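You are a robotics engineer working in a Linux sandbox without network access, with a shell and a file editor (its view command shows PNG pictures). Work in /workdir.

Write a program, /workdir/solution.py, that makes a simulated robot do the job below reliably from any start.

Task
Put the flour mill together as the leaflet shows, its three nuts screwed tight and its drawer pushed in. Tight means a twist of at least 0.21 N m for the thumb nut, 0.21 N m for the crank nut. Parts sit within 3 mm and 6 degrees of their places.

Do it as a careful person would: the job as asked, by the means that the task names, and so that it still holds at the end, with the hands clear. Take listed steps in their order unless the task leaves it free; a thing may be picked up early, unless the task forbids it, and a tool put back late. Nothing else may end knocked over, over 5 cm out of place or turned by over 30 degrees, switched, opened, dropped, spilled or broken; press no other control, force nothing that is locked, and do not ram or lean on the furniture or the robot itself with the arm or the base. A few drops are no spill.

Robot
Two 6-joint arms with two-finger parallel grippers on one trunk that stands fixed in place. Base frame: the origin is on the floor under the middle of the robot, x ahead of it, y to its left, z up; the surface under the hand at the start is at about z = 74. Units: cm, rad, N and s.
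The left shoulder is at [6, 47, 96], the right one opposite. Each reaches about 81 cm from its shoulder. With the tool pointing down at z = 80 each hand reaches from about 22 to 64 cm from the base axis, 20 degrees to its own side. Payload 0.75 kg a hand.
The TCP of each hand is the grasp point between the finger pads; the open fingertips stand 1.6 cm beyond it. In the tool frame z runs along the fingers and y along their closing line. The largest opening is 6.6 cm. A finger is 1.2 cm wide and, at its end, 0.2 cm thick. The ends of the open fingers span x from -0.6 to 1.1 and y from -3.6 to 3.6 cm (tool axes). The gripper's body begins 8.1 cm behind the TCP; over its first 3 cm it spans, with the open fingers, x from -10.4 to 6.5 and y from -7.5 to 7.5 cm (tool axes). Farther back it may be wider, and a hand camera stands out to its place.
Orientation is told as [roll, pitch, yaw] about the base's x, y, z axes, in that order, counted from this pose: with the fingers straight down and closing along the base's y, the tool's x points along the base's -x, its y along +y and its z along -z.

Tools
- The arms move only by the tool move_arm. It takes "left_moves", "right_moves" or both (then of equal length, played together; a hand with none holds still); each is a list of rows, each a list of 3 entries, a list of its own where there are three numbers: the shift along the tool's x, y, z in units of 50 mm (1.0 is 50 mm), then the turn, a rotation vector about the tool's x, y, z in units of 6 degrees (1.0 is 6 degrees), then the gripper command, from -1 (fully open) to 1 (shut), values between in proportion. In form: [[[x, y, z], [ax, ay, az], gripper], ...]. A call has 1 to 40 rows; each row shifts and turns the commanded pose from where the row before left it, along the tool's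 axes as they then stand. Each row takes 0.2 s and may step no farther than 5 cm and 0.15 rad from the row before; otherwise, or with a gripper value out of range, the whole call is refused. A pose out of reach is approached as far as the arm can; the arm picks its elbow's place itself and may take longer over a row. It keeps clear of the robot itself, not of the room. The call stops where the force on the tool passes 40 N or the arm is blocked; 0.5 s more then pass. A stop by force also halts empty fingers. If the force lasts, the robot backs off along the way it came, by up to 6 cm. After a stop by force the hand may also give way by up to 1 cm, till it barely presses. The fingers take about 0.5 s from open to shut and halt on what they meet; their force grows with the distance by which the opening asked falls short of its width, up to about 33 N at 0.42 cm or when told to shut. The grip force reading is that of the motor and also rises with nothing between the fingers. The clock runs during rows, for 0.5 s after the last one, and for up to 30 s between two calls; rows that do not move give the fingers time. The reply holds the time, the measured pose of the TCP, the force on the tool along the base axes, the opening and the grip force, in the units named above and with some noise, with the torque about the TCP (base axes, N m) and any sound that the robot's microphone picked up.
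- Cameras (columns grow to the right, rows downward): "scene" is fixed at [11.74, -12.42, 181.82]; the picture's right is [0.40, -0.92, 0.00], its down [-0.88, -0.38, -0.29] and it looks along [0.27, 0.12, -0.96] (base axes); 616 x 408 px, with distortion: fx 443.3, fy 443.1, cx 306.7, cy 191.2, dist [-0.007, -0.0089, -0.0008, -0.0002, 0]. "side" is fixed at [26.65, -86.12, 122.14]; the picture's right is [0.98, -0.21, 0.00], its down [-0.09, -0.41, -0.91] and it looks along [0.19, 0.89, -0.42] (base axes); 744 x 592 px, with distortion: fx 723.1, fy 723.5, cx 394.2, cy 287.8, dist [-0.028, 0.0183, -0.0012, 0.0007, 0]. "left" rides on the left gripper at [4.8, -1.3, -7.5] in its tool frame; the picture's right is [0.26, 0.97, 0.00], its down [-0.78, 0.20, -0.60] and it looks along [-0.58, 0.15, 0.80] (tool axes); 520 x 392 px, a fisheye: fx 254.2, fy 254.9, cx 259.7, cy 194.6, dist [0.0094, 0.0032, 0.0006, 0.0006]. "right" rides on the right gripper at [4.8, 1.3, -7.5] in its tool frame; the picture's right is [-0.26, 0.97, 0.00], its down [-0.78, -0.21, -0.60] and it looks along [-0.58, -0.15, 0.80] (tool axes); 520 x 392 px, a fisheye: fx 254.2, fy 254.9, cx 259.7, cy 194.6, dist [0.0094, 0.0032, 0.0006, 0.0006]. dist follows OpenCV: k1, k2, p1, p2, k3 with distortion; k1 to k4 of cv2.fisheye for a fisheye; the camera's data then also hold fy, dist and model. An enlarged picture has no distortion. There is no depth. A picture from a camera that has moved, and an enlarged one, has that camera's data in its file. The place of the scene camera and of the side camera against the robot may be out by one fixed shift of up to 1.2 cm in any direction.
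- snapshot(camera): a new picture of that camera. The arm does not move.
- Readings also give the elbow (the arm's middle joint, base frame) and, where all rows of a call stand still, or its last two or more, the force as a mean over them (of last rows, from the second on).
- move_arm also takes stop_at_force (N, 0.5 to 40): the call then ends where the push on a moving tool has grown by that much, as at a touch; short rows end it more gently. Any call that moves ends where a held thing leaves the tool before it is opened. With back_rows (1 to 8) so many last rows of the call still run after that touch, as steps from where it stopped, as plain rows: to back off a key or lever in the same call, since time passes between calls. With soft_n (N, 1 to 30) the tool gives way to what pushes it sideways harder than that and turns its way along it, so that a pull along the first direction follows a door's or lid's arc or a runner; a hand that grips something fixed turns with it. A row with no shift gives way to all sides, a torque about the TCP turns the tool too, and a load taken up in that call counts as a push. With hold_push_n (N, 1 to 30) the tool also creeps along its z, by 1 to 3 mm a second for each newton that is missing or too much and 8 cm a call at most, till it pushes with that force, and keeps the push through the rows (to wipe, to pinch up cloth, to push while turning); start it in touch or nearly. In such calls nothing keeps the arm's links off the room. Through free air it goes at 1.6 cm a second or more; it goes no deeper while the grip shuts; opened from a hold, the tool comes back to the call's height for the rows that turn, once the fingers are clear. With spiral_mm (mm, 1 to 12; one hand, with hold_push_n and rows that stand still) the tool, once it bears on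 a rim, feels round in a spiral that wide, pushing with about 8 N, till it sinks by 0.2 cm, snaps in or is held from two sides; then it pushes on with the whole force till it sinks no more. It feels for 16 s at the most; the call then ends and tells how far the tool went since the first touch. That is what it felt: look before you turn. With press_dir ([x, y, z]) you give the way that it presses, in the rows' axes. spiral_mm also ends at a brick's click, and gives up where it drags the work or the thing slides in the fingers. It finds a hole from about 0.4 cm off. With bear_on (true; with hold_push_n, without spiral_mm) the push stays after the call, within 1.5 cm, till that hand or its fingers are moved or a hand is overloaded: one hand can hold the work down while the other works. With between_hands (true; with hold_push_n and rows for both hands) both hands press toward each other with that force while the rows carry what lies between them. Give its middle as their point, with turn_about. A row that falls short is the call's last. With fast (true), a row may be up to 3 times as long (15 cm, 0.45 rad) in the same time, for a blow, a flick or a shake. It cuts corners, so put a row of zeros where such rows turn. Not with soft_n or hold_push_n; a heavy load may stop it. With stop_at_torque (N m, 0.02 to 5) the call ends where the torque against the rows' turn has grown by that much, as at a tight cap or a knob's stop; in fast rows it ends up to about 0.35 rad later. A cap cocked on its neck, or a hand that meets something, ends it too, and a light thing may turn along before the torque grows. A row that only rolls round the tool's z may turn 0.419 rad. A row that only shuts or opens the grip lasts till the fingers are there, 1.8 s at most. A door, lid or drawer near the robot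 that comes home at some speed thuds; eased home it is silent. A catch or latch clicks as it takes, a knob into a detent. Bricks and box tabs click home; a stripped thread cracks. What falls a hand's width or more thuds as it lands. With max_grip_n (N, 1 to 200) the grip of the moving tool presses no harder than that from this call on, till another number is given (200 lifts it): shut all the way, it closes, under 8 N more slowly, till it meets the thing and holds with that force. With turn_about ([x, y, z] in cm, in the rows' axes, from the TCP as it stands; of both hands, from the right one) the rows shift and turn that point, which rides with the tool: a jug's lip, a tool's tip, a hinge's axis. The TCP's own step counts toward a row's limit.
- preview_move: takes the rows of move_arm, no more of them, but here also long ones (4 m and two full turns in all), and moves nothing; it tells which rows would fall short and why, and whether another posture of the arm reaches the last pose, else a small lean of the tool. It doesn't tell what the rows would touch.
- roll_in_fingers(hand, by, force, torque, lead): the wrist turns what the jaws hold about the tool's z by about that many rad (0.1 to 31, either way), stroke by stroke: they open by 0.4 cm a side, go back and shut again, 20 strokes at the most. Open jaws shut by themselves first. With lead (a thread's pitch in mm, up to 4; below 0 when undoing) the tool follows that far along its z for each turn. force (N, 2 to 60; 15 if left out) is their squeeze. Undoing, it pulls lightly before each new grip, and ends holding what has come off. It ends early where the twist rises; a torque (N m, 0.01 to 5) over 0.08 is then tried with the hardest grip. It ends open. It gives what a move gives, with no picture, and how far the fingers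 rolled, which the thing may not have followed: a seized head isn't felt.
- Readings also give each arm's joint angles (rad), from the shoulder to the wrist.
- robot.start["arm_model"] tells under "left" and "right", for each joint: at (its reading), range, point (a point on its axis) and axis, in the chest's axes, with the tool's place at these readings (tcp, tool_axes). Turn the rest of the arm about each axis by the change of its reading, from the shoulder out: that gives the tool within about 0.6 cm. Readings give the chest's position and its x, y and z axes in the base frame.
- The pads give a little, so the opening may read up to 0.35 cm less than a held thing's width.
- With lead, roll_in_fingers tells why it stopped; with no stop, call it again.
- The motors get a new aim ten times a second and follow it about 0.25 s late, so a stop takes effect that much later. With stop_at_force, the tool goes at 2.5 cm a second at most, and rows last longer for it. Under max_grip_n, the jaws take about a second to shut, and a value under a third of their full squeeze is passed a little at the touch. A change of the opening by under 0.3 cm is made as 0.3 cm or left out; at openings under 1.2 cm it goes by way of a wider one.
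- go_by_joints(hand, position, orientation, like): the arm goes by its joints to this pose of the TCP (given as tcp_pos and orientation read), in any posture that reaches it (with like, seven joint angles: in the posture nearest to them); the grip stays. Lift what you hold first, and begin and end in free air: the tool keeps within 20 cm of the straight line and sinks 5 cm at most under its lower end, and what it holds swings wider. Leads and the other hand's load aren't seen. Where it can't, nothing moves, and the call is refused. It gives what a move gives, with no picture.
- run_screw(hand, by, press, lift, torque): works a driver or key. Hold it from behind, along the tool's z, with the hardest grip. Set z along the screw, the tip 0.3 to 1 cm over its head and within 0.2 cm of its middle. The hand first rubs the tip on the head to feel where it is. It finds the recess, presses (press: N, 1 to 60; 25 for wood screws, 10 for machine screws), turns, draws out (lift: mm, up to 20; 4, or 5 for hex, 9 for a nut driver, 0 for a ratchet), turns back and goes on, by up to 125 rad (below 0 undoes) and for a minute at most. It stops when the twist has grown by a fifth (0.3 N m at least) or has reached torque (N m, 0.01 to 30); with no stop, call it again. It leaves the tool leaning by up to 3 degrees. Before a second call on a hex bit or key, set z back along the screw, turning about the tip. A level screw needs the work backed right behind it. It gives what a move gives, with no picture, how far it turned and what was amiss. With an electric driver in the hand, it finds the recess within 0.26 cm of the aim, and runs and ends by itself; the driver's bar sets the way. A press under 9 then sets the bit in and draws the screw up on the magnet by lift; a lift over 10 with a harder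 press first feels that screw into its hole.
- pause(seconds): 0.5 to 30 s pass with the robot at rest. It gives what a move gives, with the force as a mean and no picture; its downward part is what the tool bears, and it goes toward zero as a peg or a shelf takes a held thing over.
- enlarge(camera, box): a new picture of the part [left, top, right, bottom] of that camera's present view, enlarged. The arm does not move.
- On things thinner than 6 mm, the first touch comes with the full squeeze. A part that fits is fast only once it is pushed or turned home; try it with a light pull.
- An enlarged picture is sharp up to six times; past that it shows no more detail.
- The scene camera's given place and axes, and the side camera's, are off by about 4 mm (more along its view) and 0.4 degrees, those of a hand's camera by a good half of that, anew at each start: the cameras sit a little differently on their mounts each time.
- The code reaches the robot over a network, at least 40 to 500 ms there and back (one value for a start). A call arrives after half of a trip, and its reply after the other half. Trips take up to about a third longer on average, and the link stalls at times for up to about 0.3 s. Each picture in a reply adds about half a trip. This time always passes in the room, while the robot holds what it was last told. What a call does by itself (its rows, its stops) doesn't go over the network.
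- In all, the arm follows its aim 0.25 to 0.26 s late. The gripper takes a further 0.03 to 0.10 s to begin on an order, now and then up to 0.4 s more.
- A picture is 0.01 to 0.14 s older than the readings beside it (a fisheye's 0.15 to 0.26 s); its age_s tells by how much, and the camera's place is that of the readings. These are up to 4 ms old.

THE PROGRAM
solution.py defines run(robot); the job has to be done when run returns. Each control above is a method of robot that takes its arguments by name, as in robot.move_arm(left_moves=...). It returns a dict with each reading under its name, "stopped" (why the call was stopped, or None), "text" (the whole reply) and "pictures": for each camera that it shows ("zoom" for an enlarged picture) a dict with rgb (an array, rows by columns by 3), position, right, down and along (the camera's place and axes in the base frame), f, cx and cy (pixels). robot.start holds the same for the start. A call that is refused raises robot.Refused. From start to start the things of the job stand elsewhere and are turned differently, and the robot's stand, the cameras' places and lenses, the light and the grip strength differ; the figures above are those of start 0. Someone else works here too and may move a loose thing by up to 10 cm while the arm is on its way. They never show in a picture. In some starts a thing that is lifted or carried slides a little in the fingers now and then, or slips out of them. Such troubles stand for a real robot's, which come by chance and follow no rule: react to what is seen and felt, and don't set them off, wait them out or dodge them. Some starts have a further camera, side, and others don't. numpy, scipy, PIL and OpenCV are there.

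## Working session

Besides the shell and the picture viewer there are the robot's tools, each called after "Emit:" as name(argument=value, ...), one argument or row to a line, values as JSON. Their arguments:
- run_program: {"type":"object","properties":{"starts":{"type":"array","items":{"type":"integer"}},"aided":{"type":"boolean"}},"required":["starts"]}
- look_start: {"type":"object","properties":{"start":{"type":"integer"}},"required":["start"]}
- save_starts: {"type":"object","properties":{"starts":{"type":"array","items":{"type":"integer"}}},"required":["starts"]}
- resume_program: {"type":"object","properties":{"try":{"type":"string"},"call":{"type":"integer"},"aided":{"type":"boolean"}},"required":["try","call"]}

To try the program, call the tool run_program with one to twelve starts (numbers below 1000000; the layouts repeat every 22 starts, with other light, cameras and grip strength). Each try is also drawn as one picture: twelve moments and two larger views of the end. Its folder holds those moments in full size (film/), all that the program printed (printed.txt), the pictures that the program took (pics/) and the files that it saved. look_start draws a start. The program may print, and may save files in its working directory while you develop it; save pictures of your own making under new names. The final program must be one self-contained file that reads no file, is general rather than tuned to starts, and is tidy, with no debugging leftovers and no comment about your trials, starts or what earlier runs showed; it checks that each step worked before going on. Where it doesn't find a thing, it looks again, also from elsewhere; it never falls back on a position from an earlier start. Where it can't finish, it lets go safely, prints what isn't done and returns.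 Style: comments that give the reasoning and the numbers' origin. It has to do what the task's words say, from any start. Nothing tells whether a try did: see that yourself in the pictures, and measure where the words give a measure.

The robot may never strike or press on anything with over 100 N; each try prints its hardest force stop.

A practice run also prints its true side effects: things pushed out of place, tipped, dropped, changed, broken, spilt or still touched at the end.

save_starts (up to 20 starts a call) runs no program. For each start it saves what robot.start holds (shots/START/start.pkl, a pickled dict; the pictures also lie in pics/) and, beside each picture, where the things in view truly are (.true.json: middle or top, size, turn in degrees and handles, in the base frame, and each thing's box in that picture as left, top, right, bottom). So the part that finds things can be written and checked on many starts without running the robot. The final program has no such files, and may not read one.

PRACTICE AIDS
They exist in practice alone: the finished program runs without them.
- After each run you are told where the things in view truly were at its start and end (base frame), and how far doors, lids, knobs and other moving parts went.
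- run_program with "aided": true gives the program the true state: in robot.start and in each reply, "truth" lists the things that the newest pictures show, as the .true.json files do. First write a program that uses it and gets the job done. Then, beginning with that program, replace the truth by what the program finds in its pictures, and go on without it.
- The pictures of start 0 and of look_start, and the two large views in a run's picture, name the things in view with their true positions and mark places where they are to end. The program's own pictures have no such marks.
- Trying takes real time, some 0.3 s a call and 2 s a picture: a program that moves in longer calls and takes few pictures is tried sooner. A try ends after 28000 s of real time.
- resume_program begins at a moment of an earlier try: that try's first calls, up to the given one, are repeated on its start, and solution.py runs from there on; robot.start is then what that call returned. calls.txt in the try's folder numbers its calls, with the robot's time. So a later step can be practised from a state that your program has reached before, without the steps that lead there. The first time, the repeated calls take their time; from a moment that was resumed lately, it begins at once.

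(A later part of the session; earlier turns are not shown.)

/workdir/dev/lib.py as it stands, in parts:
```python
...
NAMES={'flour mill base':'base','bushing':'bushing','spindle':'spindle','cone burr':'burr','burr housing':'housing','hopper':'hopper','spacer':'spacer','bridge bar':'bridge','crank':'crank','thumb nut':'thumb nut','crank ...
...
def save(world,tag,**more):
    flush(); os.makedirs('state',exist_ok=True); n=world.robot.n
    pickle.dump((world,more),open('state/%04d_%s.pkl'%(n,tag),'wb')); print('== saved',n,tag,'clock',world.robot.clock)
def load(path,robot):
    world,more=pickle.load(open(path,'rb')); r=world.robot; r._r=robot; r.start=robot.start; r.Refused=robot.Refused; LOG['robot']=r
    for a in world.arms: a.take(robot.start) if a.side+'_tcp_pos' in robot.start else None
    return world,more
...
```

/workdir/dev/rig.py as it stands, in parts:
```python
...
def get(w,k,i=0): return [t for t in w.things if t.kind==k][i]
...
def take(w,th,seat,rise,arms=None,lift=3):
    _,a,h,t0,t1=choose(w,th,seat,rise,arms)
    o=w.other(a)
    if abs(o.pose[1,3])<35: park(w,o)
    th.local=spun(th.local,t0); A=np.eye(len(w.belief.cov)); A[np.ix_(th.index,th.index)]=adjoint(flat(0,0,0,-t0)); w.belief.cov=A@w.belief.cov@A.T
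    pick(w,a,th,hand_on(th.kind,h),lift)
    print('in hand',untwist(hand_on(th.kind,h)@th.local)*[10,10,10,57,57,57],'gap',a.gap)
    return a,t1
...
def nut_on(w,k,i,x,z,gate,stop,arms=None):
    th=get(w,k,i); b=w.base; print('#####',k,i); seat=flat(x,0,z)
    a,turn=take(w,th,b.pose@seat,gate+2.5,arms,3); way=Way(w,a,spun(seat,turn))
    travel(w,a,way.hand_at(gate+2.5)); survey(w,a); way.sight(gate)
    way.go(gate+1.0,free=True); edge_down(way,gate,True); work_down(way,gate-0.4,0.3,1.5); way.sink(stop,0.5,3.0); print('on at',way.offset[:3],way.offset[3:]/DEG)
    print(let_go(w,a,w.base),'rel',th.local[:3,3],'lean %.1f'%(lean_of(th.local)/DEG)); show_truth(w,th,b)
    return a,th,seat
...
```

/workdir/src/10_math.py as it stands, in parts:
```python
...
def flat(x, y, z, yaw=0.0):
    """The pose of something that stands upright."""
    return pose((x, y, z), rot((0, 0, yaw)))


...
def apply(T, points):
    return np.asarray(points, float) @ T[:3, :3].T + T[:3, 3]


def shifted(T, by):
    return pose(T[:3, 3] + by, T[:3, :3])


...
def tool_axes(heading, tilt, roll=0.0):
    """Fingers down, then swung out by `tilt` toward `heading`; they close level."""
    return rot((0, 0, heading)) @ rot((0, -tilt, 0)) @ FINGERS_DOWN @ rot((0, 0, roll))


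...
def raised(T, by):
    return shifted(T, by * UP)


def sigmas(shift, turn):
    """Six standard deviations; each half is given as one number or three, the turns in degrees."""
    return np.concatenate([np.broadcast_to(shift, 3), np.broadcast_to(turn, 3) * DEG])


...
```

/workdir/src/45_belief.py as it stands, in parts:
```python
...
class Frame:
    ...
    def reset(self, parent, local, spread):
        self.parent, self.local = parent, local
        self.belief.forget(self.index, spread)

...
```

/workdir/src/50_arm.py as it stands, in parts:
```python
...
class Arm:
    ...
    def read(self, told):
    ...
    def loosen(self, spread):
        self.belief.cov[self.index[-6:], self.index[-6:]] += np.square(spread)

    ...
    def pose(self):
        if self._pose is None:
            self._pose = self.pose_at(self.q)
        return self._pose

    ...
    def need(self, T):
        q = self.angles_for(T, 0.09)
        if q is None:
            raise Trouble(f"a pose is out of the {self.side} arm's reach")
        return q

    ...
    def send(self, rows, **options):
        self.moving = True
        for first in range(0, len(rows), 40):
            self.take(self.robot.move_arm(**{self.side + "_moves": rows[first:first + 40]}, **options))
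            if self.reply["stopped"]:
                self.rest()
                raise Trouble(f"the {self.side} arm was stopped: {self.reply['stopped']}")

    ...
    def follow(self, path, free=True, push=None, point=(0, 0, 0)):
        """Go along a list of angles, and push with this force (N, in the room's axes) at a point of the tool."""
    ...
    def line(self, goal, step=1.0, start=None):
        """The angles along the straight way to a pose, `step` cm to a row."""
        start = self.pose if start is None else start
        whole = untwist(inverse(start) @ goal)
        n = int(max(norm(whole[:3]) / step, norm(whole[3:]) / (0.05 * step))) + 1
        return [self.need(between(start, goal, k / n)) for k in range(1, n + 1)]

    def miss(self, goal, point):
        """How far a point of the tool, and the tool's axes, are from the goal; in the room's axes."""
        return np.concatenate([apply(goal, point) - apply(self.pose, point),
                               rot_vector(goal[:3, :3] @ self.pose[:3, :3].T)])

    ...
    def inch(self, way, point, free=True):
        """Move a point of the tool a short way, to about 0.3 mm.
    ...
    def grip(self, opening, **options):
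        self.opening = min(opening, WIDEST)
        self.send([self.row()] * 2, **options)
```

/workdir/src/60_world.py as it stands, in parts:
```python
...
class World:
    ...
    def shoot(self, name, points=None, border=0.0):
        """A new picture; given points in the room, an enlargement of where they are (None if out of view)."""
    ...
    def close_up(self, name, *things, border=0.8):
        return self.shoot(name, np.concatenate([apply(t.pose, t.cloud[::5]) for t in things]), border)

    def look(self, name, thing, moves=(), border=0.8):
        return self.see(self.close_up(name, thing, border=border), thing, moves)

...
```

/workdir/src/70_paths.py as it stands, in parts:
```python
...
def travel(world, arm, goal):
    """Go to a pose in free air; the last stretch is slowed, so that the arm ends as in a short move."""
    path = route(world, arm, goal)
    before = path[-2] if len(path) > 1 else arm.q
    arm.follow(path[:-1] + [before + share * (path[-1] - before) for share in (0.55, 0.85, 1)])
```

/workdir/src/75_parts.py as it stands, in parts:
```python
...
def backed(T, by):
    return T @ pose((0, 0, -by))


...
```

```bash
cd /workdir; grep -v '   fit' runs/033_start0/printed.txt | cut -c1-420 | head -14
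```

```text
[('base', [46.5, -2.0, 83.5], -92.0), (' nut', [46.8, 3.6, 92.1], -66.0)]
{'name': 'thumb nut', 'centre': [46.8, 3.6, 92.1], 'size': [2.8, 2.8, 1.5], 'yaw': -66.0, 'tilt': 0, 'foot_top_z': [91.4, 92.9]}
0.1 stopped stopped in row 5 (left hand): the torque grew by the amount asked; the commanded pose is now the measured one | gap 2.57 2.51 grip 32.5 dM [-0.26 -0.12 -0.09] dtwist 0.00 turned -7.0 [('base', [46.5, -1.9, 83.5], -92.0), (' nut', [46.7, 3.6, 92.1], -65.0)]
0.15 stopped stopped in row 5 (left hand): the torque grew by the amount asked; the commanded pose is now the measured one | gap 2.57 2.51 grip 32.6 dM [-0.22 -0.04 -0.07] dtwist 0.03 turned -6.8 [('base', [46.5, -1.9, 83.5], -92.0), (' nut', [46.7, 3.6, 92.1], -64.0)]
0.2 stopped None | gap 2.57 2.51 grip 33.1 dM [-0.02 -0.42  0.48] dtwist 0.28 turned -21.7 [('base', [46.5, -1.9, 83.5], -92.0), (' nut', [46.7, 3.7, 92.1], -76.0)]
0.25 stopped None | gap 2.71 2.51 grip 33.3 dM [ 0.27 -0.24  0.48] dtwist 0.19 turned -22.0 [('base', [46.5, -1.9, 83.5], -92.0), (' nut', [46.7, 3.7, 92.1], -77.0)]
0.3 stopped None | gap 2.71 2.51 grip 32.7 dM [ 0.02 -0.38  0.29] dtwist 0.09 turned -21.9 [('base', [46.5, -1.9, 83.5], -92.0), (' nut', [46.7, 3.7, 92.1], -77.0)]
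0.35 stopped None | gap 2.71 2.51 grip 32.8 dM [ 0.33 -0.18  0.39] dtwist 0.09 turned -21.8 [('base', [46.5, -1.9, 83.5], -92.0), (' nut', [46.7, 3.7, 92.1], -77.0)]
0.4 stopped None | gap 2.71 2.51 grip 26.9 dM [ 0.   -0.39  0.26] dtwist 0.08 turned -21.9 [('base', [46.5, -1.9, 83.5], -92.0), (' nut', [46.7, 3.7, 92.1], -78.0)]
0.5 stopped None | gap 2.71 2.51 grip 27.3 dM [-0.13 -0.43  0.12] dtwist -0.01 turned -22.5 [('base', [46.5, -1.9, 83.5], -92.0), (' nut', [46.7, 3.7, 92.1], -78.0)]
0.6 stopped None | gap 2.71 2.51 grip 32.8 dM [0.47 0.24 0.18] dtwist 0.09 turned -22.0 [('base', [46.5, -1.9, 83.5], -92.0), (' nut', [46.7, 3.7, 92.1], -78.0)]
clock: 783.9
left_tcp_pos: [46.96, 3.96, 93.39]
left_orientation: [-0.014, -0.583, -0.975]
```

```bash
cd /workdir; cat >> dev/rig.py <<'E'
def nut_truth(w,kind='thumb nut'):
    w.robot.snapshot(camera='side' if 'side' in w.cameras else 'scene'); return [(u['name'][-4:],u['centre'],u['yaw']) for u in w.robot.last_truth if NAMES.get(u['name'])=='base' or NAMES.get(u['name'])==kind and u['centre'][2]>80]
E
cat > solution.py <<'E'
import sys; sys.path.insert(0,'/workdir/dev')
from rig import *
def run(robot):
    w,more=load('/workdir/runs/031_start0/state/0513_nearly.pkl',robot)
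    s=more['s']; L=s.arm; b=w.base
    L.follow(L.line(backed(L.pose,4)))
    a,th,seat=nut_on(w,'thumb nut',1,5.6,17.36,1.64,0.6,w.arms[1:])
    th.reset(b,flat(5.6,0,th.local[2,3]),sigmas((.03,.03,.05),(.3,.3,.1)))
    G=lambda: pose(apply(th.pose,(0,0,0.4))+(0,0,TIP),tool_axes(0.75,0))
    travel(w,a,backed(G(),3)); w.look('right',th,border=1.5); a.follow(a.line(G(),0.5))
    for _ in range(3): a.inch(a.miss(G(),(0,0,TIP))[:3],(0,0,TIP))
    print(a.miss(G(),(0,0,TIP)),a.q); save(w,'upright')
    def roll(by,torque):
        r=w.robot.roll_in_fingers(hand='right',by=by,force=15,torque=torque,lead=1.0); a.take(r)
        print(by,torque,r['stopped'],[l for l in r['text'].split('\n') if not l.startswith(('left','right','chest'))],nut_truth(w))
    roll(31,0.1); save(w,'rolled1'); roll(15,0.1); save(w,'rolled2')
    for t in (0.15,0.21,0.25,0.3,0.35,0.4,0.5): roll(2,t)
E
```

```text
(no output)
```

Emit:
resume_program(
  try="031_start0",
  call=513,
  aided=true,
)

```text
start 0: the program crashed; ended at 757 s after 37 calls; force stops 0; side effects: none; picture: runs/034_start0/film.png
truly, at the start (base frame, cm): flour mill base middle [46.5, -2.0, 83.5], turned -92.0 degrees; flour drawer middle [38.0, -36.5, 76.2], turned 87.0 degrees; bushing middle [46.3, 39.1, 76.9], turned -93.0 degrees; bushing middle [46.0, 33.1, 76.9], turned -93.0 degrees; spindle middle [52.5, 22.8, 82.1], turned -93.0 degrees; cone burr middle [45.1, 25.7, 77.6], turned -93.0 degrees; burr housing middle [29.4, -10.7, 76.3], turned -30.0 degrees; hopper middle [39.7, -24.7, 76.6], turned -153.0 degrees; spacer middle [53.8, 38.8, 80.4], turned -93.0 degrees; spacer middle [53.5, 32.8, 80.4], turned -93.0 degrees; bridge bar middle [38.5, 33.5, 77.2], turned -93.0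 degrees; crank middle [48.8, -26.3, 76.9], turned 87.0 degrees; thumb nut middle [34.8, 11.6, 74.7], turned 65.0 degrees; thumb nut middle [30.4, 1.7, 74.7], turned -32.0 degrees; crank nut middle [38.4, 21.5, 77.3], turned 87.0 degrees; mill parts board middle [45.9, 30.1, 76.0], turned -93.0 degrees
truly, at the end (base frame, cm): flour mill base middle [46.5, -2.0, 83.5], turned -92.0 degrees; flour drawer middle [38.0, -36.5, 76.2], turned 87.0 degrees; bushing middle [46.5, -2.1, 91.3], turned 133.0 degrees; spindle middle [46.5, -2.0, 87.6], turned 178.0 degrees; cone burr middle [46.6, -2.1, 83.8], turned 178.0 degrees; burr housing middle [46.6, -2.0, 83.1], turned 88.0 degrees; hopper middle [46.5, -2.1, 87.4], turned -94.0 degrees; spacer middle [46.7, 3.6, 86.0], turned 176.0 degrees; spacer middle [46.3, -7.6, 86.0], turned -179.0 degrees; bridge bar middle [46.5, -2.0, 90.9], turned 88.0 degrees; crank middle [48.8, -26.3, 76.9], turned 87.0 degrees; thumb nut middle [46.8, 3.6, 92.2], turned -1.0 degrees; thumb nut middle [46.3, -7.5, 92.7], turned 48.0 degrees; crank nut middle [38.4, 21.5, 77.3], turned 87.0 degrees; flour mill leaflet middle [64.9, -21.7, 87.3], turned -89.0 degrees; mill parts board middle [45.9, 30.2, 76.0], turned -93.0 degrees
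fit 534 housing   ri f 716 sup 0.59 odd 3.3 n   51 d [ 0.2  0.2  0.3  0.7 -1.8 -0.5] 0.04s
   fit 534 hopper    ri f 716 sup 0.71 odd 3.8 n  321 d [-0.1 -0.7  0.5  0.   0.1 -0.2] 0.08s
   fit 534 bridge    ri f 716 sup 0.79 odd 4.7 n  270 d [-0.7 -0.2 -0.3 -4.1  0.7  0.2] 0.05s
   fit 537 thumb nut ri f 779 sup 0.76 odd 0.3 n  287 d [-0.1  0.   0.1 -0.   0.   0.1] 0.07s
   fit 537 base      ri f 779 sup 0.76 odd 4.0 n   59 d [ 0.1 -1.1 -0.1 -0.3 -0.1  0.1] 0.06s
   fit 537 bushing   ri f 779 sup 0.77 odd 1.1 n   36 d [-0.   0.1  0.1  0.1  0.  -0. ] 0.03s
   fit 537 hopper    ri f 779 sup 0.71 odd 3.4 n  209 d [ 0.1 -0.3  0.1 -0.   0.  -0.2] 0.07s
   fit 537 bridge    ri f 779 sup 0.75 odd 1.9 n  227 d [-0.1  0.1 -0.1 -0.1  0.   0.1] 0.04s
      over [ 0.04 -0.03  2.59] [-0.39 -0.41  0.08]
      over [ 0.05 -0.01  2.19] [-0.39 -0.51  0.05]
      sink 2.19 -> 1.89 push 0 [ 0.03 -0.01  1.86] [-0.4  -0.5   0.03] [1.4, -0.5, 2.0]
      sink 1.86 -> 1.56 push 0 [0.03 0.03 1.59] [-0.45 -0.55  0.09] [0.7, 0.1, 4.2]
      sink 1.59 -> 1.29 push 0 [ 0.11 -0.01  1.58] [-0.43 -0.77 -0.04] [1.2, 0.4, 7.1]
      sink 1.58 -> 1.28 push 2 [0.11 0.22 1.21] [-0.37  0.14  0.71] [-4.8, -3.1, -0.2]
      sink 1.21 -> 0.71 push 0 [0.13 0.18 0.78] [-0.09  0.46  0.6 ] [-2.4, -0.1, 1.8]
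      sink 0.78 -> 0.45 push 0 [0.16 0.18 0.59] [-0.08  0.41  0.36] [2.1, 1.7, 7.8]
on at [0.16 0.18 0.59] [-0.08  0.41  0.36]
   fit 549 thumb nut ri f1321 sup 0.71 odd 1.9 n  423 d [-0.6 -1.8 -1.3  0.3 -1.1 -0.4] 0.07s
True rel [ 5.49  0.02 17.83] lean 0.7
   truth thumb nut [46.3, -7.5, 92.7] yaw 48.0 tilt 0 | belief [46.36 -7.44 92.59] yaw 72.9 tilt 0.7
   truth base [46.5, -2.0, 83.5] yaw -92.0 tilt 0 | belief [46.56 -1.96 83.5 ] yaw -92.1 tilt 0.2
Traceback (most recent call last):
  File "solution.py", line 10, in run
    travel(w,a,backed(G(),3)); w.look('right',th,border=1.5); a.follow(a.line(G(),0.5))
    ~~~~~~^^^^^^^^^^^^^^^^^^^
  File "/workdir/src/70_paths.py", line 105, in travel
    path = route(world, arm, goal)
  File "/workdir/src/70_paths.py", line 82, in route
    arm.need(goal)
    ~~~~~~~~^^^^^^
  File "/workdir/src/50_arm.py", line 175, in need
    raise Trouble(f"a pose is out of the {self.side} arm's reach")
lib.Trouble: a pose is out of the right arm's reach
```

```bash
cd /workdir; grep -v '   fit' runs/034_start0/printed.txt | cut -c1-620 | tail -22
```

```text
      sink 1.21 -> 0.71 push 0 [0.13 0.18 0.78] [-0.09  0.46  0.6 ] [-2.4, -0.1, 1.8]
      sink 0.78 -> 0.45 push 0 [0.16 0.18 0.59] [-0.08  0.41  0.36] [2.1, 1.7, 7.8]
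on at [0.16 0.18 0.59] [-0.08  0.41  0.36]
True rel [ 5.49  0.02 17.83] lean 0.7
   truth thumb nut [46.3, -7.5, 92.7] yaw 48.0 tilt 0 | belief [46.36 -7.44 92.59] yaw 72.9 tilt 0.7
   truth base [46.5, -2.0, 83.5] yaw -92.0 tilt 0 | belief [46.56 -1.96 83.5 ] yaw -92.1 tilt 0.2
Traceback (most recent call last):
  File "solution.py", line 10, in run
    travel(w,a,backed(G(),3)); w.look('right',th,border=1.5); a.follow(a.line(G(),0.5))
    ~~~~~~^^^^^^^^^^^^^^^^^^^
  File "/workdir/src/70_paths.py", line 105, in travel
    path = route(world, arm, goal)
  File "/workdir/src/70_paths.py", line 82, in route
    arm.need(goal)
    ~~~~~~~~^^^^^^
  File "/workdir/src/50_arm.py", line 175, in need
    raise Trouble(f"a pose is out of the {self.side} arm's reach")
lib.Trouble: a pose is out of the right arm's reach
```

```bash
cd /workdir; python3 - <<'E'
s=open('solution.py').read()
s=s.replace("""    G=lambda: pose(apply(th.pose,(0,0,0.4))+(0,0,TIP),tool_axes(0.75,0))
    travel(w,a,backed(G(),3)); w.look('right',th,border=1.5); a.follow(a.line(G(),0.5))
""","""    save(w,'on')
    def G(t=0): R=tool_axes(0.6,t*DEG); return pose(apply(th.pose,(0,0,0.4+t/200))-R@(0.15,0,TIP),R)
    travel(w,a,backed(G(20),2)); a.follow(a.line(G(20),0.5)); a.follow(a.line(G(),0.5)); w.look('right',th,border=1.5)
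""")
open('solution.py','w').write(s)
E
```

```text
(no output)
```

Emit:
resume_program(
  try="031_start0",
  call=513,
  aided=true,
)

```text
start 0: the program ran to its end; ended at 949 s after 88 calls; force stops 0; side effects: fm nut1 is still touched; fm bridge is still touched; picture: runs/035_start0/film.png
truly, at the start (base frame, cm): flour mill base middle [46.5, -2.0, 83.5], turned -92.0 degrees; flour drawer middle [38.0, -36.5, 76.2], turned 87.0 degrees; bushing middle [46.3, 39.1, 76.9], turned -93.0 degrees; bushing middle [46.0, 33.1, 76.9], turned -93.0 degrees; spindle middle [52.5, 22.8, 82.1], turned -93.0 degrees; cone burr middle [45.1, 25.7, 77.6], turned -93.0 degrees; burr housing middle [29.4, -10.7, 76.3], turned -30.0 degrees; hopper middle [39.7, -24.7, 76.6], turned -153.0 degrees; spacer middle [53.8, 38.8, 80.4], turned -93.0 degrees; spacer middle [53.5, 32.8, 80.4], turned -93.0 degrees; bridge bar middle [38.5, 33.5, 77.2], turned -93.0 degrees; crank middle [48.8, -26.3, 76.9], turned 87.0 degrees; thumb nut middle [34.8, 11.6, 74.7], turned 65.0 degrees; thumb nut middle [30.4, 1.7, 74.7], turned -32.0 degrees; crank nut middle [38.4, 21.5, 77.3], turned 87.0 degrees; mill parts board middle [45.9, 30.1, 76.0], turned -93.0 degrees
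truly, at the end (base frame, cm): flour mill base middle [46.5, -2.0, 83.5], turned -92.0 degrees; flour drawer middle [38.0, -36.5, 76.2], turned 87.0 degrees; bushing middle [46.5, -2.0, 91.4], turned 131.0 degrees; spindle middle [46.6, -2.0, 87.6], turned 178.0 degrees; cone burr middle [46.6, -2.1, 83.8], turned 178.0 degrees; burr housing middle [46.6, -2.0, 83.1], turned 88.0 degrees; hopper middle [46.6, -2.1, 87.4], turned -94.0 degrees; spacer middle [46.7, 3.6, 86.0], turned 176.0 degrees; spacer middle [46.3, -7.6, 86.0], turned -179.0 degrees; bridge bar middle [46.5, -2.0, 90.9], turned 88.0 degrees; crank middle [48.8, -26.3, 76.9], turned 87.0 degrees; thumb nut middle [46.8, 3.6, 92.2], turned -1.0 degrees; thumb nut middle [46.3, -7.6, 92.6], turned 31.0 degrees; crank nut middle [38.4, 21.5, 77.3], turned 87.0 degrees; flour mill leaflet middle [64.9, -21.7, 87.3], turned -89.0 degrees; mill parts board middle [45.9, 30.2, 76.0], turned -93.0 degrees
.8  0.   0.1  0.1] 0.09s
[ 0.01 -0.03 -0.   -0.    0.   -0.  ] [ 0.77  1.14  0.26 -0.03  1.78  0.1 ]
== saved 583 upright clock 804.9
31 0.1 the arm has no room for the strokes ['clock: 856.0', 'fingers rolled: 3.368', 'strokes: 6', 'stopped: the arm has no room for the strokes'] [('base', [46.5, -2.0, 83.5], -92.0), (' nut', [46.8, 3.6, 92.2], -1.0), (' nut', [46.3, -7.6, 92.7], -135.0)]
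== saved 585 rolled1 clock 856.0
15 0.1 the twist at the wrist rose to the torque asked for ['clock: 918.2', 'fingers rolled: 3.787', 'strokes: 5', 'stopped: the twist at the wrist rose to the torque asked for'] [('base', [46.5, -2.0, 83.5], -92.0), (' nut', [46.8, 3.6, 92.2], -1.0), (' nut', [46.3, -7.6, 92.6], 15.0)]
== saved 587 rolled2 clock 918.2
2 0.15 the grip shut on nothing ['clock: 936.1', 'fingers rolled: 0.14', 'strokes: 1', 'stopped: the grip shut on nothing'] [('base', [46.5, -2.0, 83.5], -92.0), (' nut', [46.8, 3.6, 92.2], -1.0), (' nut', [46.3, -7.6, 92.6], 19.0)]
2 0.21 the jaws are shut, and hold nothing ['clock: 938.3', 'fingers rolled: 0.0', 'strokes: 0', 'stopped: the jaws are shut, and hold nothing'] [('base', [46.5, -2.0, 83.5], -92.0), (' nut', [46.8, 3.6, 92.2], -1.0), (' nut', [46.3, -7.6, 92.6], 28.0)]
2 0.25 the jaws are shut, and hold nothing ['clock: 940.5', 'fingers rolled: 0.0', 'strokes: 0', 'stopped: the jaws are shut, and hold nothing'] [('base', [46.5, -2.0, 83.5], -92.0), (' nut', [46.8, 3.6, 92.2], -1.0), (' nut', [46.3, -7.6, 92.6], 29.0)]
2 0.3 the jaws are shut, and hold nothing ['clock: 942.6', 'fingers rolled: 0.0', 'strokes: 0', 'stopped: the jaws are shut, and hold nothing'] [('base', [46.5, -2.0, 83.5], -92.0), (' nut', [46.8, 3.6, 92.2], -1.0), (' nut', [46.3, -7.6, 92.6], 29.0)]
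2 0.35 the jaws are shut, and hold nothing ['clock: 944.8', 'fingers rolled: 0.0', 'strokes: 0', 'stopped: the jaws are shut, and hold nothing'] [('base', [46.5, -2.0, 83.5], -92.0), (' nut', [46.8, 3.6, 92.2], -1.0), (' nut', [46.3, -7.6, 92.6], 30.0)]
2 0.4 the jaws are shut, and hold nothing ['clock: 946.9', 'fingers rolled: 0.0', 'strokes: 0', 'stopped: the jaws are shut, and hold nothing'] [('base', [46.5, -2.0, 83.5], -92.0), (' nut', [46.8, 3.6, 92.2], -1.0), (' nut', [46.3, -7.6, 92.6], 30.0)]
2 0.5 the jaws are shut, and hold nothing ['clock: 949.1', 'fingers rolled: 0.0', 'strokes: 0', 'stopped: the jaws are shut, and hold nothing'] [('base', [46.5, -2.0, 83.5], -92.0), (' nut', [46.8, 3.6, 92.2], -1.0), (' nut', [46.3, -7.6, 92.6], 31.0)]
```

```bash
cd /workdir; grep -v '   fit' runs/035_start0/printed.txt | cut -c1-620 | tail -14
```

```text
== saved 575 on clock 792.3
[ 0.01 -0.03 -0.   -0.    0.   -0.  ] [ 0.77  1.14  0.26 -0.03  1.78  0.1 ]
== saved 583 upright clock 804.9
31 0.1 the arm has no room for the strokes ['clock: 856.0', 'fingers rolled: 3.368', 'strokes: 6', 'stopped: the arm has no room for the strokes'] [('base', [46.5, -2.0, 83.5], -92.0), (' nut', [46.8, 3.6, 92.2], -1.0), (' nut', [46.3, -7.6, 92.7], -135.0)]
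== saved 585 rolled1 clock 856.0
15 0.1 the twist at the wrist rose to the torque asked for ['clock: 918.2', 'fingers rolled: 3.787', 'strokes: 5', 'stopped: the twist at the wrist rose to the torque asked for'] [('base', [46.5, -2.0, 83.5], -92.0), (' nut', [46.8, 3.6, 92.2], -1.0), (' nut', [46.3, -7.6, 92.6], 15.0)]
== saved 587 rolled2 clock 918.2
2 0.15 the grip shut on nothing ['clock: 936.1', 'fingers rolled: 0.14', 'strokes: 1', 'stopped: the grip shut on nothing'] [('base', [46.5, -2.0, 83.5], -92.0), (' nut', [46.8, 3.6, 92.2], -1.0), (' nut', [46.3, -7.6, 92.6], 19.0)]
2 0.21 the jaws are shut, and hold nothing ['clock: 938.3', 'fingers rolled: 0.0', 'strokes: 0', 'stopped: the jaws are shut, and hold nothing'] [('base', [46.5, -2.0, 83.5], -92.0), (' nut', [46.8, 3.6, 92.2], -1.0), (' nut', [46.3, -7.6, 92.6], 28.0)]
2 0.25 the jaws are shut, and hold nothing ['clock: 940.5', 'fingers rolled: 0.0', 'strokes: 0', 'stopped: the jaws are shut, and hold nothing'] [('base', [46.5, -2.0, 83.5], -92.0), (' nut', [46.8, 3.6, 92.2], -1.0), (' nut', [46.3, -7.6, 92.6], 29.0)]
2 0.3 the jaws are shut, and hold nothing ['clock: 942.6', 'fingers rolled: 0.0', 'strokes: 0', 'stopped: the jaws are shut, and hold nothing'] [('base', [46.5, -2.0, 83.5], -92.0), (' nut', [46.8, 3.6, 92.2], -1.0), (' nut', [46.3, -7.6, 92.6], 29.0)]
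2 0.35 the jaws are shut, and hold nothing ['clock: 944.8', 'fingers rolled: 0.0', 'strokes: 0', 'stopped: the jaws are shut, and hold nothing'] [('base', [46.5, -2.0, 83.5], -92.0), (' nut', [46.8, 3.6, 92.2], -1.0), (' nut', [46.3, -7.6, 92.6], 30.0)]
2 0.4 the jaws are shut, and hold nothing ['clock: 946.9', 'fingers rolled: 0.0', 'strokes: 0', 'stopped: the jaws are shut, and hold nothing'] [('base', [46.5, -2.0, 83.5], -92.0), (' nut', [46.8, 3.6, 92.2], -1.0), (' nut', [46.3, -7.6, 92.6], 30.0)]
2 0.5 the jaws are shut, and hold nothing ['clock: 949.1', 'fingers rolled: 0.0', 'strokes: 0', 'stopped: the jaws are shut, and hold nothing'] [('base', [46.5, -2.0, 83.5], -92.0), (' nut', [46.8, 3.6, 92.2], -1.0), (' nut', [46.3, -7.6, 92.6], 31.0)]
```

```bash
cd /workdir; cat > solution.py <<'E'
import sys; sys.path.insert(0,'/workdir/dev')
from rig import *
def run(robot):
    w,more=load('/workdir/runs/035_start0/state/0583_upright.pkl',robot)
    a=w.arms[1]; th=get(w,'thumb nut',1); b=w.base
    def roll(by,step=0.4):
        n=int(abs(by)/step)+1; a.send([a.row(turn=(0,0,by/n))]*n); a.aim[5]+=by
    def centre(dz=0):
        G=pose(apply(th.pose,(0,0,0.45+dz))+(0,0,TIP),a.pose[:3,:3])
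        for _ in range(2): a.inch(a.miss(G,(0,0,TIP))[:3],(0,0,TIP))
    def yaw(): return [u for u in nut_truth(w) if u[0]==' nut' and u[1][1]<0][0][1:]
    roll(-1.8)
    for k in range(12):
        centre(); a.grip(0); roll(3.4); print(k,a.gap,'lag',((a.aim-a.q)*1000).round(0),a.reply['right_moment'],yaw()); th.local=raised(th.local,-0.054)
        a.grip(4.2); roll(-3.4)
        th.loosen(sigmas((0,0,.05),0)); w.look('right',th,border=1.5); h=th.local[2,3]-17.36; print('h',h)
        if h<0.08: break
    save(w,'upright_nearly')
E
```

```text
(no output)
```

Emit:
resume_program(
  try="035_start0",
  call=583,
  aided=true,
)

```text
start 0: the program ran to its end; ended at 913 s after 91 calls; force stops 0; side effects: none; picture: runs/036_start0/film.png
truly, at the start (base frame, cm): flour mill base middle [46.5, -2.0, 83.5], turned -92.0 degrees; flour drawer middle [38.0, -36.5, 76.2], turned 87.0 degrees; bushing middle [46.3, 39.1, 76.9], turned -93.0 degrees; bushing middle [46.0, 33.1, 76.9], turned -93.0 degrees; spindle middle [52.5, 22.8, 82.1], turned -93.0 degrees; cone burr middle [45.1, 25.7, 77.6], turned -93.0 degrees; burr housing middle [29.4, -10.7, 76.3], turned -30.0 degrees; hopper middle [39.7, -24.7, 76.6], turned -153.0 degrees; spacer middle [53.8, 38.8, 80.4], turned -93.0 degrees; spacer middle [53.5, 32.8, 80.4], turned -93.0 degrees; bridge bar middle [38.5, 33.5, 77.2], turned -93.0 degrees; crank middle [48.8, -26.3, 76.9], turned 87.0 degrees; thumb nut middle [34.8, 11.6, 74.7], turned 65.0 degrees; thumb nut middle [30.4, 1.7, 74.7], turned -32.0 degrees; crank nut middle [38.4, 21.5, 77.3], turned 87.0 degrees; mill parts board middle [45.9, 30.1, 76.0], turned -93.0 degrees
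truly, at the end (base frame, cm): flour mill base middle [47.1, -2.8, 83.5], turned -91.0 degrees; flour drawer middle [38.0, -36.5, 76.2], turned 87.0 degrees; bushing middle [47.1, -2.8, 91.3], turned 131.0 degrees; spindle middle [47.1, -2.8, 87.6], turned 179.0 degrees; cone burr middle [47.1, -2.9, 83.8], turned 179.0 degrees; burr housing middle [47.1, -2.8, 83.1], turned 89.0 degrees; hopper middle [47.1, -2.9, 87.4], turned -91.0 degrees; spacer middle [47.1, 2.8, 86.0], turned 177.0 degrees; spacer middle [47.0, -8.4, 86.0], turned -177.0 degrees; bridge bar middle [47.1, -2.8, 90.9], turned 89.0 degrees; crank middle [48.8, -26.3, 76.9], turned 87.0 degrees; thumb nut middle [47.2, 2.8, 92.2], turned 1.0 degrees; thumb nut middle [47.0, -8.4, 92.3], turned -167.0 degrees; crank nut middle [38.4, 21.5, 77.3], turned 87.0 degrees; flour mill leaflet middle [64.9, -21.7, 87.3], turned -89.0 degrees; mill parts board middle [45.9, 30.2, 76.0], turned -93.0 degrees
0 2.51 lag [ -9. -38.   0.  -6.  -0.  14.] [0.13, -0.03, 0.05] ([46.3, -7.6, 92.7], -129.0)
   fit 593 thumb nut ri f 767 sup 0.73 odd 2.5 n  381 d [-1.9  1.8  0.8 -0.1  0.1  0. ] 0.10s
h 0.51370183283289
1 2.51 lag [ -6. -27. -27.  -5.  11.  15.] [-0.19, 0.16, 0.05] ([46.4, -7.6, 92.6], 52.0)
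   fit 602 thumb nut ri f 772 sup 0.72 odd 2.1 n  384 d [-0.4  1.8  0.2 -0.   0.   0. ] 0.14s
h 0.46166144521404817
2 2.51 lag [-10. -34.  -6.  -9.   2.  11.] [-0.11, 0.2, 0.1] ([46.5, -7.7, 92.6], -135.0)
   fit 611 thumb nut ri f 775 sup 0.73 odd 3.3 n  385 d [ 0.2  2.7  0.  -0.   0.   0. ] 0.10s
h 0.40538119568595476
3 2.57 lag [ -2. -23. -29.  -6.   6.  11.] [-0.12, 0.24, 0.05] ([46.5, -7.7, 92.5], 22.0)
   fit 620 thumb nut ri f 754 sup 0.72 odd 2.6 n  383 d [ 0.2  2.1  0.4  0.  -0.  -0. ] 0.13s
h 0.3653472169897043
4 2.51 lag [ -2.  -6. -22.  -3.   4.  11.] [0.19, -0.21, 0.0] ([47.1, -7.8, 92.5], -168.0)
   fit 629 thumb nut ri f 717 sup 0.18 odd 3.0 n  387 d [ 1.1  2.   0.5  0.  -0.2 -0. ] 0.13s
h 0.3113472169897058
5 2.51 lag [ 14.  25. -84.   0.  33.  12.] [0.38, -0.35, 0.06] ([47.2, -7.8, 92.4], 10.0)
   fit 638 thumb nut ri f 754 sup 0.10 odd 1.4 n  382 d [ 0.5  0.8 -0.8  0.   0.   0. ] 0.14s
h 0.2573472169897073
6 0.0 lag [  1.   6. -41.   1.  27.   3.] [0.08, -0.14, 0.01] ([47.2, -7.8, 92.4], -1.0)
   fit 647 thumb nut ri f 731 sup 0.11 odd 1.2 n  381 d [ 0.6  0.7 -0.5 -0.   0.   0. ] 0.12s
h 0.2033472169897088
7 2.67 lag [ 14. -13.  12.   6.  -8.   8.] [-0.25, 0.22, 0.01] ([47.2, -7.9, 92.4], 158.0)
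   fit 656 thumb nut ri f 843 sup 0.21 odd 5.6 n  394 d [ 2.1  3.9  1.1  0.1 -0.1 -0. ] 0.14s
h 0.14934721698971032
8 2.51 lag [ 19. -31. -79.   8.  10.  14.] [-0.29, 0.31, 0.07] ([47.5, -8.1, 92.3], -35.0)
   fit 665 thumb nut ri f 827 sup 0.09 odd 1.4 n  379 d [-0.9  0.7 -0.3 -0.   0.   0. ] 0.13s
h 0.09534721698971182
9 2.51 lag [ 30. -17.   8.  13. -21.  16.] [0.05, -0.2, 0.15] ([47.0, -8.4, 92.3], 145.0)
   fit 674 thumb nut ri f 762 sup 0.11 odd 1.2 n  386 d [ 0.9  0.1  0.7 -0.   0.   0. ] 0.13s
h 0.04134721698971333
== saved 674 upright_nearly clock 913.1
```

```bash
cd /workdir; grep -v '   fit' runs/036_start0/printed.txt | cut -c1-200 | tail -28
```

```text
0 2.51 lag [ -9. -38.   0.  -6.  -0.  14.] [0.13, -0.03, 0.05] ([46.3, -7.6, 92.7], -129.0)
h 0.51370183283289
1 2.51 lag [ -6. -27. -27.  -5.  11.  15.] [-0.19, 0.16, 0.05] ([46.4, -7.6, 92.6], 52.0)
h 0.46166144521404817
2 2.51 lag [-10. -34.  -6.  -9.   2.  11.] [-0.11, 0.2, 0.1] ([46.5, -7.7, 92.6], -135.0)
h 0.40538119568595476
3 2.57 lag [ -2. -23. -29.  -6.   6.  11.] [-0.12, 0.24, 0.05] ([46.5, -7.7, 92.5], 22.0)
h 0.3653472169897043
4 2.51 lag [ -2.  -6. -22.  -3.   4.  11.] [0.19, -0.21, 0.0] ([47.1, -7.8, 92.5], -168.0)
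h 0.3113472169897058
5 2.51 lag [ 14.  25. -84.   0.  33.  12.] [0.38, -0.35, 0.06] ([47.2, -7.8, 92.4], 10.0)
h 0.2573472169897073
6 0.0 lag [  1.   6. -41.   1.  27.   3.] [0.08, -0.14, 0.01] ([47.2, -7.8, 92.4], -1.0)
h 0.2033472169897088
7 2.67 lag [ 14. -13.  12.   6.  -8.   8.] [-0.25, 0.22, 0.01] ([47.2, -7.9, 92.4], 158.0)
h 0.14934721698971032
8 2.51 lag [ 19. -31. -79.   8.  10.  14.] [-0.29, 0.31, 0.07] ([47.5, -8.1, 92.3], -35.0)
h 0.09534721698971182
9 2.51 lag [ 30. -17.   8.  13. -21.  16.] [0.05, -0.2, 0.15] ([47.0, -8.4, 92.3], 145.0)
h 0.04134721698971333
== saved 674 upright_nearly clock 913.1
```

```bash
cd /workdir; cat > solution.py <<'E'
import sys; sys.path.insert(0,'/workdir/dev')
from rig import *
def run(robot):
    w,more=load('/workdir/runs/036_start0/state/0674_upright_nearly.pkl',robot)
    a=w.arms[1]; th=get(w,'thumb nut',1); b=w.base
    def roll(by,step=0.3):
        n=int(abs(by)/step)+1; a.send([a.row(turn=(0,0,by/n))]*n); a.aim[5]+=by
    def centre(dz=0):
        G=pose(apply(th.pose,(0,0,0.4+dz))+(0,0,TIP),a.pose[:3,:3]); G=shifted(G,-0.25*G[:3,0])
        for _ in range(3): a.inch(a.miss(G,(0,0,TIP))[:3],(0,0,TIP))
    def yaw(): return [u for u in nut_truth(w) if u[0]==' nut' and u[1][1]<0][0][1:]
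    def check(s):
        b.loosen(sigmas((s,s,0),(0,0,5*s))); p=w.shoot('right'); w.see(p,get(w,'bridge')); w.see(p,get(w,'hopper'))
        th.loosen(sigmas((0,0,.05),0)); w.look('right',th,border=1.5); h=th.local[2,3]-17.36; print('h',h); return h
    th.reset(b,flat(5.6,0,17.56),sigmas((.02,.02,.05),.1)); check(0.8); check(0.2)
    for k in range(8):
        if check(0.1)<0.07: break
        centre(); a.grip(0); roll(2.0); print(k,a.gap,'lag',((a.aim-a.q)*1000).round(0),a.reply['right_moment'],yaw()); th.local=raised(th.local,-0.032)
        a.grip(4.2); roll(-2.0)
    save(w,'upright_nearly'); high=0
    for k in range(5):
        centre(); a.grip(0)
        for j in range(25):
            roll(0.08 if not high else 0.04); m=[a.reply['right_moment'][2]]
            if m[0]>0.15 or high:
                for _ in range(2): a.take(w.robot.pause(seconds=0.5)); m.append(a.reply['right_moment'][2])
                high+=1
            print(k,j,a.gap,'q6 %.1f'%(a.q[5]/DEG),'lag',((a.aim-a.q)*1000).round(0)[5],m,yaw() if high else '')
            if high>14: return
        a.grip(4.2); roll(-2.0); check(0.1)
E
```

```text
(no output)
```

Emit:
resume_program(
  try="036_start0",
  call=674,
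  aided=true,
)

```text
start 0: the program ran to its end; ended at 1048 s after 164 calls; force stops 0; side effects: fm nut1 is still touched; picture: runs/037_start0/film.png
truly, at the start (base frame, cm): flour mill base middle [46.5, -2.0, 83.5], turned -92.0 degrees; flour drawer middle [38.0, -36.5, 76.2], turned 87.0 degrees; bushing middle [46.3, 39.1, 76.9], turned -93.0 degrees; bushing middle [46.0, 33.1, 76.9], turned -93.0 degrees; spindle middle [52.5, 22.8, 82.1], turned -93.0 degrees; cone burr middle [45.1, 25.7, 77.6], turned -93.0 degrees; burr housing middle [29.4, -10.7, 76.3], turned -30.0 degrees; hopper middle [39.7, -24.7, 76.6], turned -153.0 degrees; spacer middle [53.8, 38.8, 80.4], turned -93.0 degrees; spacer middle [53.5, 32.8, 80.4], turned -93.0 degrees; bridge bar middle [38.5, 33.5, 77.2], turned -93.0 degrees; crank middle [48.8, -26.3, 76.9], turned 87.0 degrees; thumb nut middle [34.8, 11.6, 74.7], turned 65.0 degrees; thumb nut middle [30.4, 1.7, 74.7], turned -32.0 degrees; crank nut middle [38.4, 21.5, 77.3], turned 87.0 degrees; mill parts board middle [45.9, 30.1, 76.0], turned -93.0 degrees
truly, at the end (base frame, cm): flour mill base middle [47.3, -2.8, 83.5], turned -90.0 degrees; flour drawer middle [38.0, -36.5, 76.2], turned 87.0 degrees; bushing middle [47.3, -2.9, 91.3], turned 137.0 degrees; spindle middle [47.3, -2.9, 87.6], turned -179.0 degrees; cone burr middle [47.3, -2.9, 83.8], turned -179.0 degrees; burr housing middle [47.3, -2.9, 83.1], turned 90.0 degrees; hopper middle [47.3, -2.9, 87.3], turned -90.0 degrees; spacer middle [47.2, 2.8, 86.0], turned 178.0 degrees; spacer middle [47.3, -8.4, 86.0], turned -176.0 degrees; bridge bar middle [47.2, -2.8, 90.9], turned 90.0 degrees; crank middle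 [48.8, -26.3, 76.9], turned 87.0 degrees; thumb nut middle [47.2, 2.8, 92.2], turned 2.0 degrees; thumb nut middle [47.3, -8.4, 92.1], turned 15.0 degrees; crank nut middle [38.4, 21.5, 77.3], turned 87.0 degrees; flour mill leaflet middle [64.9, -21.7, 87.3], turned -89.0 degrees; mill parts board middle [45.9, 30.2, 76.0], turned -93.0 degrees
q6 -2.4 lag 13.0 [0.05] 
0 21 2.71 q6 2.2 lag 13.0 [0.03] 
0 22 2.71 q6 6.7 lag 14.0 [0.01] 
0 23 2.71 q6 11.4 lag 12.0 [0.07] 
0 24 2.71 q6 15.7 lag 17.0 [0.04] 
   fit 746 bridge    ri f 254 sup 0.67 odd 0.7 n  155 d [0.1 0.3 0.1 0.  0.  0.3] 0.09s
   fit 746 hopper    ri f 254 sup 0.43 odd 1.6 n  317 d [ 0.4 -0.1  0.  -0.  -0.  -0.3] 0.09s
   fit 747 thumb nut ri f 713 sup 0.69 odd 0.8 n  379 d [ 0.  -0.  -0.4 -0.   0.1 -0. ] 0.10s
h 0.02694197273476462
1 0 2.51 q6 -94.1 lag 8.0 [0.04] 
1 1 2.51 q6 -89.9 lag 13.0 [0.05] 
1 2 2.51 q6 -85.0 lag 9.0 [0.04] 
1 3 2.51 q6 -80.4 lag 9.0 [0.02] 
1 4 2.51 q6 -75.8 lag 8.0 [0.07] 
1 5 2.51 q6 -71.4 lag 11.0 [0.03] 
1 6 2.51 q6 -66.8 lag 11.0 [0.01] 
1 7 2.51 q6 -62.3 lag 12.0 [0.07] 
1 8 2.51 q6 -57.8 lag 14.0 [0.02] 
1 9 2.51 q6 -53.2 lag 14.0 [0.07] 
1 10 2.51 q6 -48.4 lag 10.0 [0.05] 
1 11 2.51 q6 -44.0 lag 14.0 [0.0] 
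1 12 2.51 q6 -39.4 lag 13.0 [0.06] 
1 13 2.51 q6 -35.2 lag 20.0 [0.08] 
1 14 2.51 q6 -30.4 lag 16.0 [0.07] 
1 15 2.51 q6 -26.0 lag 19.0 [0.14] 
1 16 2.51 q6 -21.6 lag 21.0 [0.13] 
1 17 2.51 q6 -17.4 lag 28.0 [0.12] 
1 18 2.51 q6 -12.3 lag 20.0 [0.18, 0.12, 0.15] ([47.3, -8.4, 92.1], 28.0)
1 19 2.51 q6 -10.0 lag 20.0 [0.22, 0.15, 0.11] ([47.3, -8.4, 92.1], 26.0)
1 20 2.51 q6 -7.9 lag 23.0 [0.22, 0.18, 0.15] ([47.3, -8.4, 92.1], 24.0)
1 21 2.51 q6 -5.8 lag 26.0 [0.25, 0.17, 0.14] ([47.3, -8.4, 92.1], 22.0)
1 22 2.51 q6 -3.2 lag 21.0 [0.26, 0.21, 0.14] ([47.3, -8.4, 92.1], 20.0)
1 23 2.51 q6 -1.2 lag 26.0 [0.24, 0.18, 0.17] ([47.3, -8.4, 92.1], 18.0)
1 24 2.51 q6 1.2 lag 24.0 [0.25, 0.18, 0.2] ([47.3, -8.4, 92.1], 16.0)
   fit 801 bridge    ri f 254 sup 0.67 odd 0.6 n  141 d [-0.2  0.5  0.2 -0.  -0.   0.2] 0.10s
   fit 801 hopper    ri f 254 sup 0.50 odd 0.8 n  380 d [-0.   0.  -0.3  0.   0.  -0.1] 0.08s
   fit 802 thumb nut ri f 731 sup 0.71 odd 1.9 n  373 d [ 0.2 -0.  -0.3 -0.   0.1 -0. ] 0.09s
h -0.003859324914174067
2 0 2.71 q6 -111.3 lag 25.0 [0.24, 0.2, 0.19] ([47.3, -8.4, 92.1], 16.0)
2 1 2.71 q6 -108.9 lag 23.0 [0.25, 0.14, 0.16] ([47.3, -8.4, 92.1], 15.0)
2 2 2.71 q6 -106.7 lag 26.0 [0.17, 0.17, 0.15] ([47.3, -8.4, 92.1], 15.0)
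2 3 2.67 q6 -104.2 lag 22.0 [0.17, 0.14, 0.11] ([47.3, -8.4, 92.1], 15.0)
2 4 2.61 q6 -100.9 lag 3.0 [-0.02, -0.01, 0.0] ([47.3, -8.4, 92.1], 15.0)
2 5 2.57 q6 -98.6 lag 3.0 [-0.01, 0.0, -0.06] ([47.3, -8.4, 92.1], 15.0)
2 6 2.54 q6 -96.3 lag 3.0 [0.03, -0.03, -0.01] ([47.3, -8.4, 92.1], 15.0)
2 7 2.51 q6 -94.4 lag 10.0 [0.04, 0.01, 0.02] ([47.3, -8.4, 92.1], 15.0)
```

```bash
cd /workdir; grep -v '   fit' runs/037_start0/printed.txt | cut -c1-200 | tail -26
```

```text
1 8 2.51 q6 -57.8 lag 14.0 [0.02] 
1 9 2.51 q6 -53.2 lag 14.0 [0.07] 
1 10 2.51 q6 -48.4 lag 10.0 [0.05] 
1 11 2.51 q6 -44.0 lag 14.0 [0.0] 
1 12 2.51 q6 -39.4 lag 13.0 [0.06] 
1 13 2.51 q6 -35.2 lag 20.0 [0.08] 
1 14 2.51 q6 -30.4 lag 16.0 [0.07] 
1 15 2.51 q6 -26.0 lag 19.0 [0.14] 
1 16 2.51 q6 -21.6 lag 21.0 [0.13] 
1 17 2.51 q6 -17.4 lag 28.0 [0.12] 
1 18 2.51 q6 -12.3 lag 20.0 [0.18, 0.12, 0.15] ([47.3, -8.4, 92.1], 28.0)
1 19 2.51 q6 -10.0 lag 20.0 [0.22, 0.15, 0.11] ([47.3, -8.4, 92.1], 26.0)
1 20 2.51 q6 -7.9 lag 23.0 [0.22, 0.18, 0.15] ([47.3, -8.4, 92.1], 24.0)
1 21 2.51 q6 -5.8 lag 26.0 [0.25, 0.17, 0.14] ([47.3, -8.4, 92.1], 22.0)
1 22 2.51 q6 -3.2 lag 21.0 [0.26, 0.21, 0.14] ([47.3, -8.4, 92.1], 20.0)
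1 23 2.51 q6 -1.2 lag 26.0 [0.24, 0.18, 0.17] ([47.3, -8.4, 92.1], 18.0)
1 24 2.51 q6 1.2 lag 24.0 [0.25, 0.18, 0.2] ([47.3, -8.4, 92.1], 16.0)
h -0.003859324914174067
2 0 2.71 q6 -111.3 lag 25.0 [0.24, 0.2, 0.19] ([47.3, -8.4, 92.1], 16.0)
2 1 2.71 q6 -108.9 lag 23.0 [0.25, 0.14, 0.16] ([47.3, -8.4, 92.1], 15.0)
2 2 2.71 q6 -106.7 lag 26.0 [0.17, 0.17, 0.15] ([47.3, -8.4, 92.1], 15.0)
2 3 2.67 q6 -104.2 lag 22.0 [0.17, 0.14, 0.11] ([47.3, -8.4, 92.1], 15.0)
2 4 2.61 q6 -100.9 lag 3.0 [-0.02, -0.01, 0.0] ([47.3, -8.4, 92.1], 15.0)
2 5 2.57 q6 -98.6 lag 3.0 [-0.01, 0.0, -0.06] ([47.3, -8.4, 92.1], 15.0)
2 6 2.54 q6 -96.3 lag 3.0 [0.03, -0.03, -0.01] ([47.3, -8.4, 92.1], 15.0)
2 7 2.51 q6 -94.4 lag 10.0 [0.04, 0.01, 0.02] ([47.3, -8.4, 92.1], 15.0)
```

```bash
cd /workdir; ls runs/037_start0/state; cat > solution.py <<'E'
import sys; sys.path.insert(0,'/workdir/dev')
from rig import *
def run(robot):
    w,more=load(glob.glob('/workdir/runs/037_start0/state/*upright_nearly.pkl')[0],robot)
    a=w.arms[1]; th=get(w,'thumb nut',1); b=w.base; tip=(PAD_X,0,TIP)
    def yaw(): return [u for u in nut_truth(w) if u[0]==' nut' and u[1][1]<0][0][1:]
    def check(s=0.08):
        b.loosen(sigmas((s,s,0),(0,0,5*s))); p=w.close_up('right',th,border=2.0); w.see(p,th); w.see(p,get(w,'bridge'))
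    def G(head,tilt,ahead,z):
        R=tool_axes(head*DEG,tilt*DEG); return pose(apply(flat(*th.pose[:3,3],head*DEG),(tilt/70-0.49+ahead,0,z))-R@CORNER,R)
    def sweep(h0,h1,g,step=0.1,free=False):
        n=int(abs(h1-h0)*DEG/step)+1; a.follow([a.need(G(h,*g)) for h in np.linspace(h0,h1,n+1)[1:]],free)
    def goto(h,g):
        a.follow(a.line(G(h,*g),1.5))
    def centre(h,g):
        check()
        for _ in range(2): a.inch(a.miss(G(h,*g),tip)[:3],tip)
    def stroke(h0,h1,g,step=0.1,tag=''):
        goto(h0,g); centre(h0,g); a.grip(0); g0=a.gap
        try: sweep(h0,h1,g,step)
        except Trouble as t: print('   ',t)
        m=a.reply['right_moment'][2]; g1=a.gap; a.grip(4.2)
        print(tag,g,'step',step,'gap',g0,g1,'Mz',m,yaw())
    up=(0,0.1,0.35)
    th.reset(b,flat(5.6,0,17.38),sigmas((.02,.02,.03),.1))
    stroke(100,0,up); stroke(100,0,up,tag='first'); save(w,'snug')
    for g,step in ((up,0.1),(up,0.03),((35,0,0.5),0.1),((35,0.3,0.3),0.1),((35,0.6,0.25),0.1),((20,0.2,0.3),0.1),((42,0.4,0.25),0.1)):
        stroke(30,55,g,tag='loosen'); stroke(75,10,g,step,'tight '); stroke(75,10,g,step,'again ')
E
```

```text
0713_upright_nearly.pkl
```

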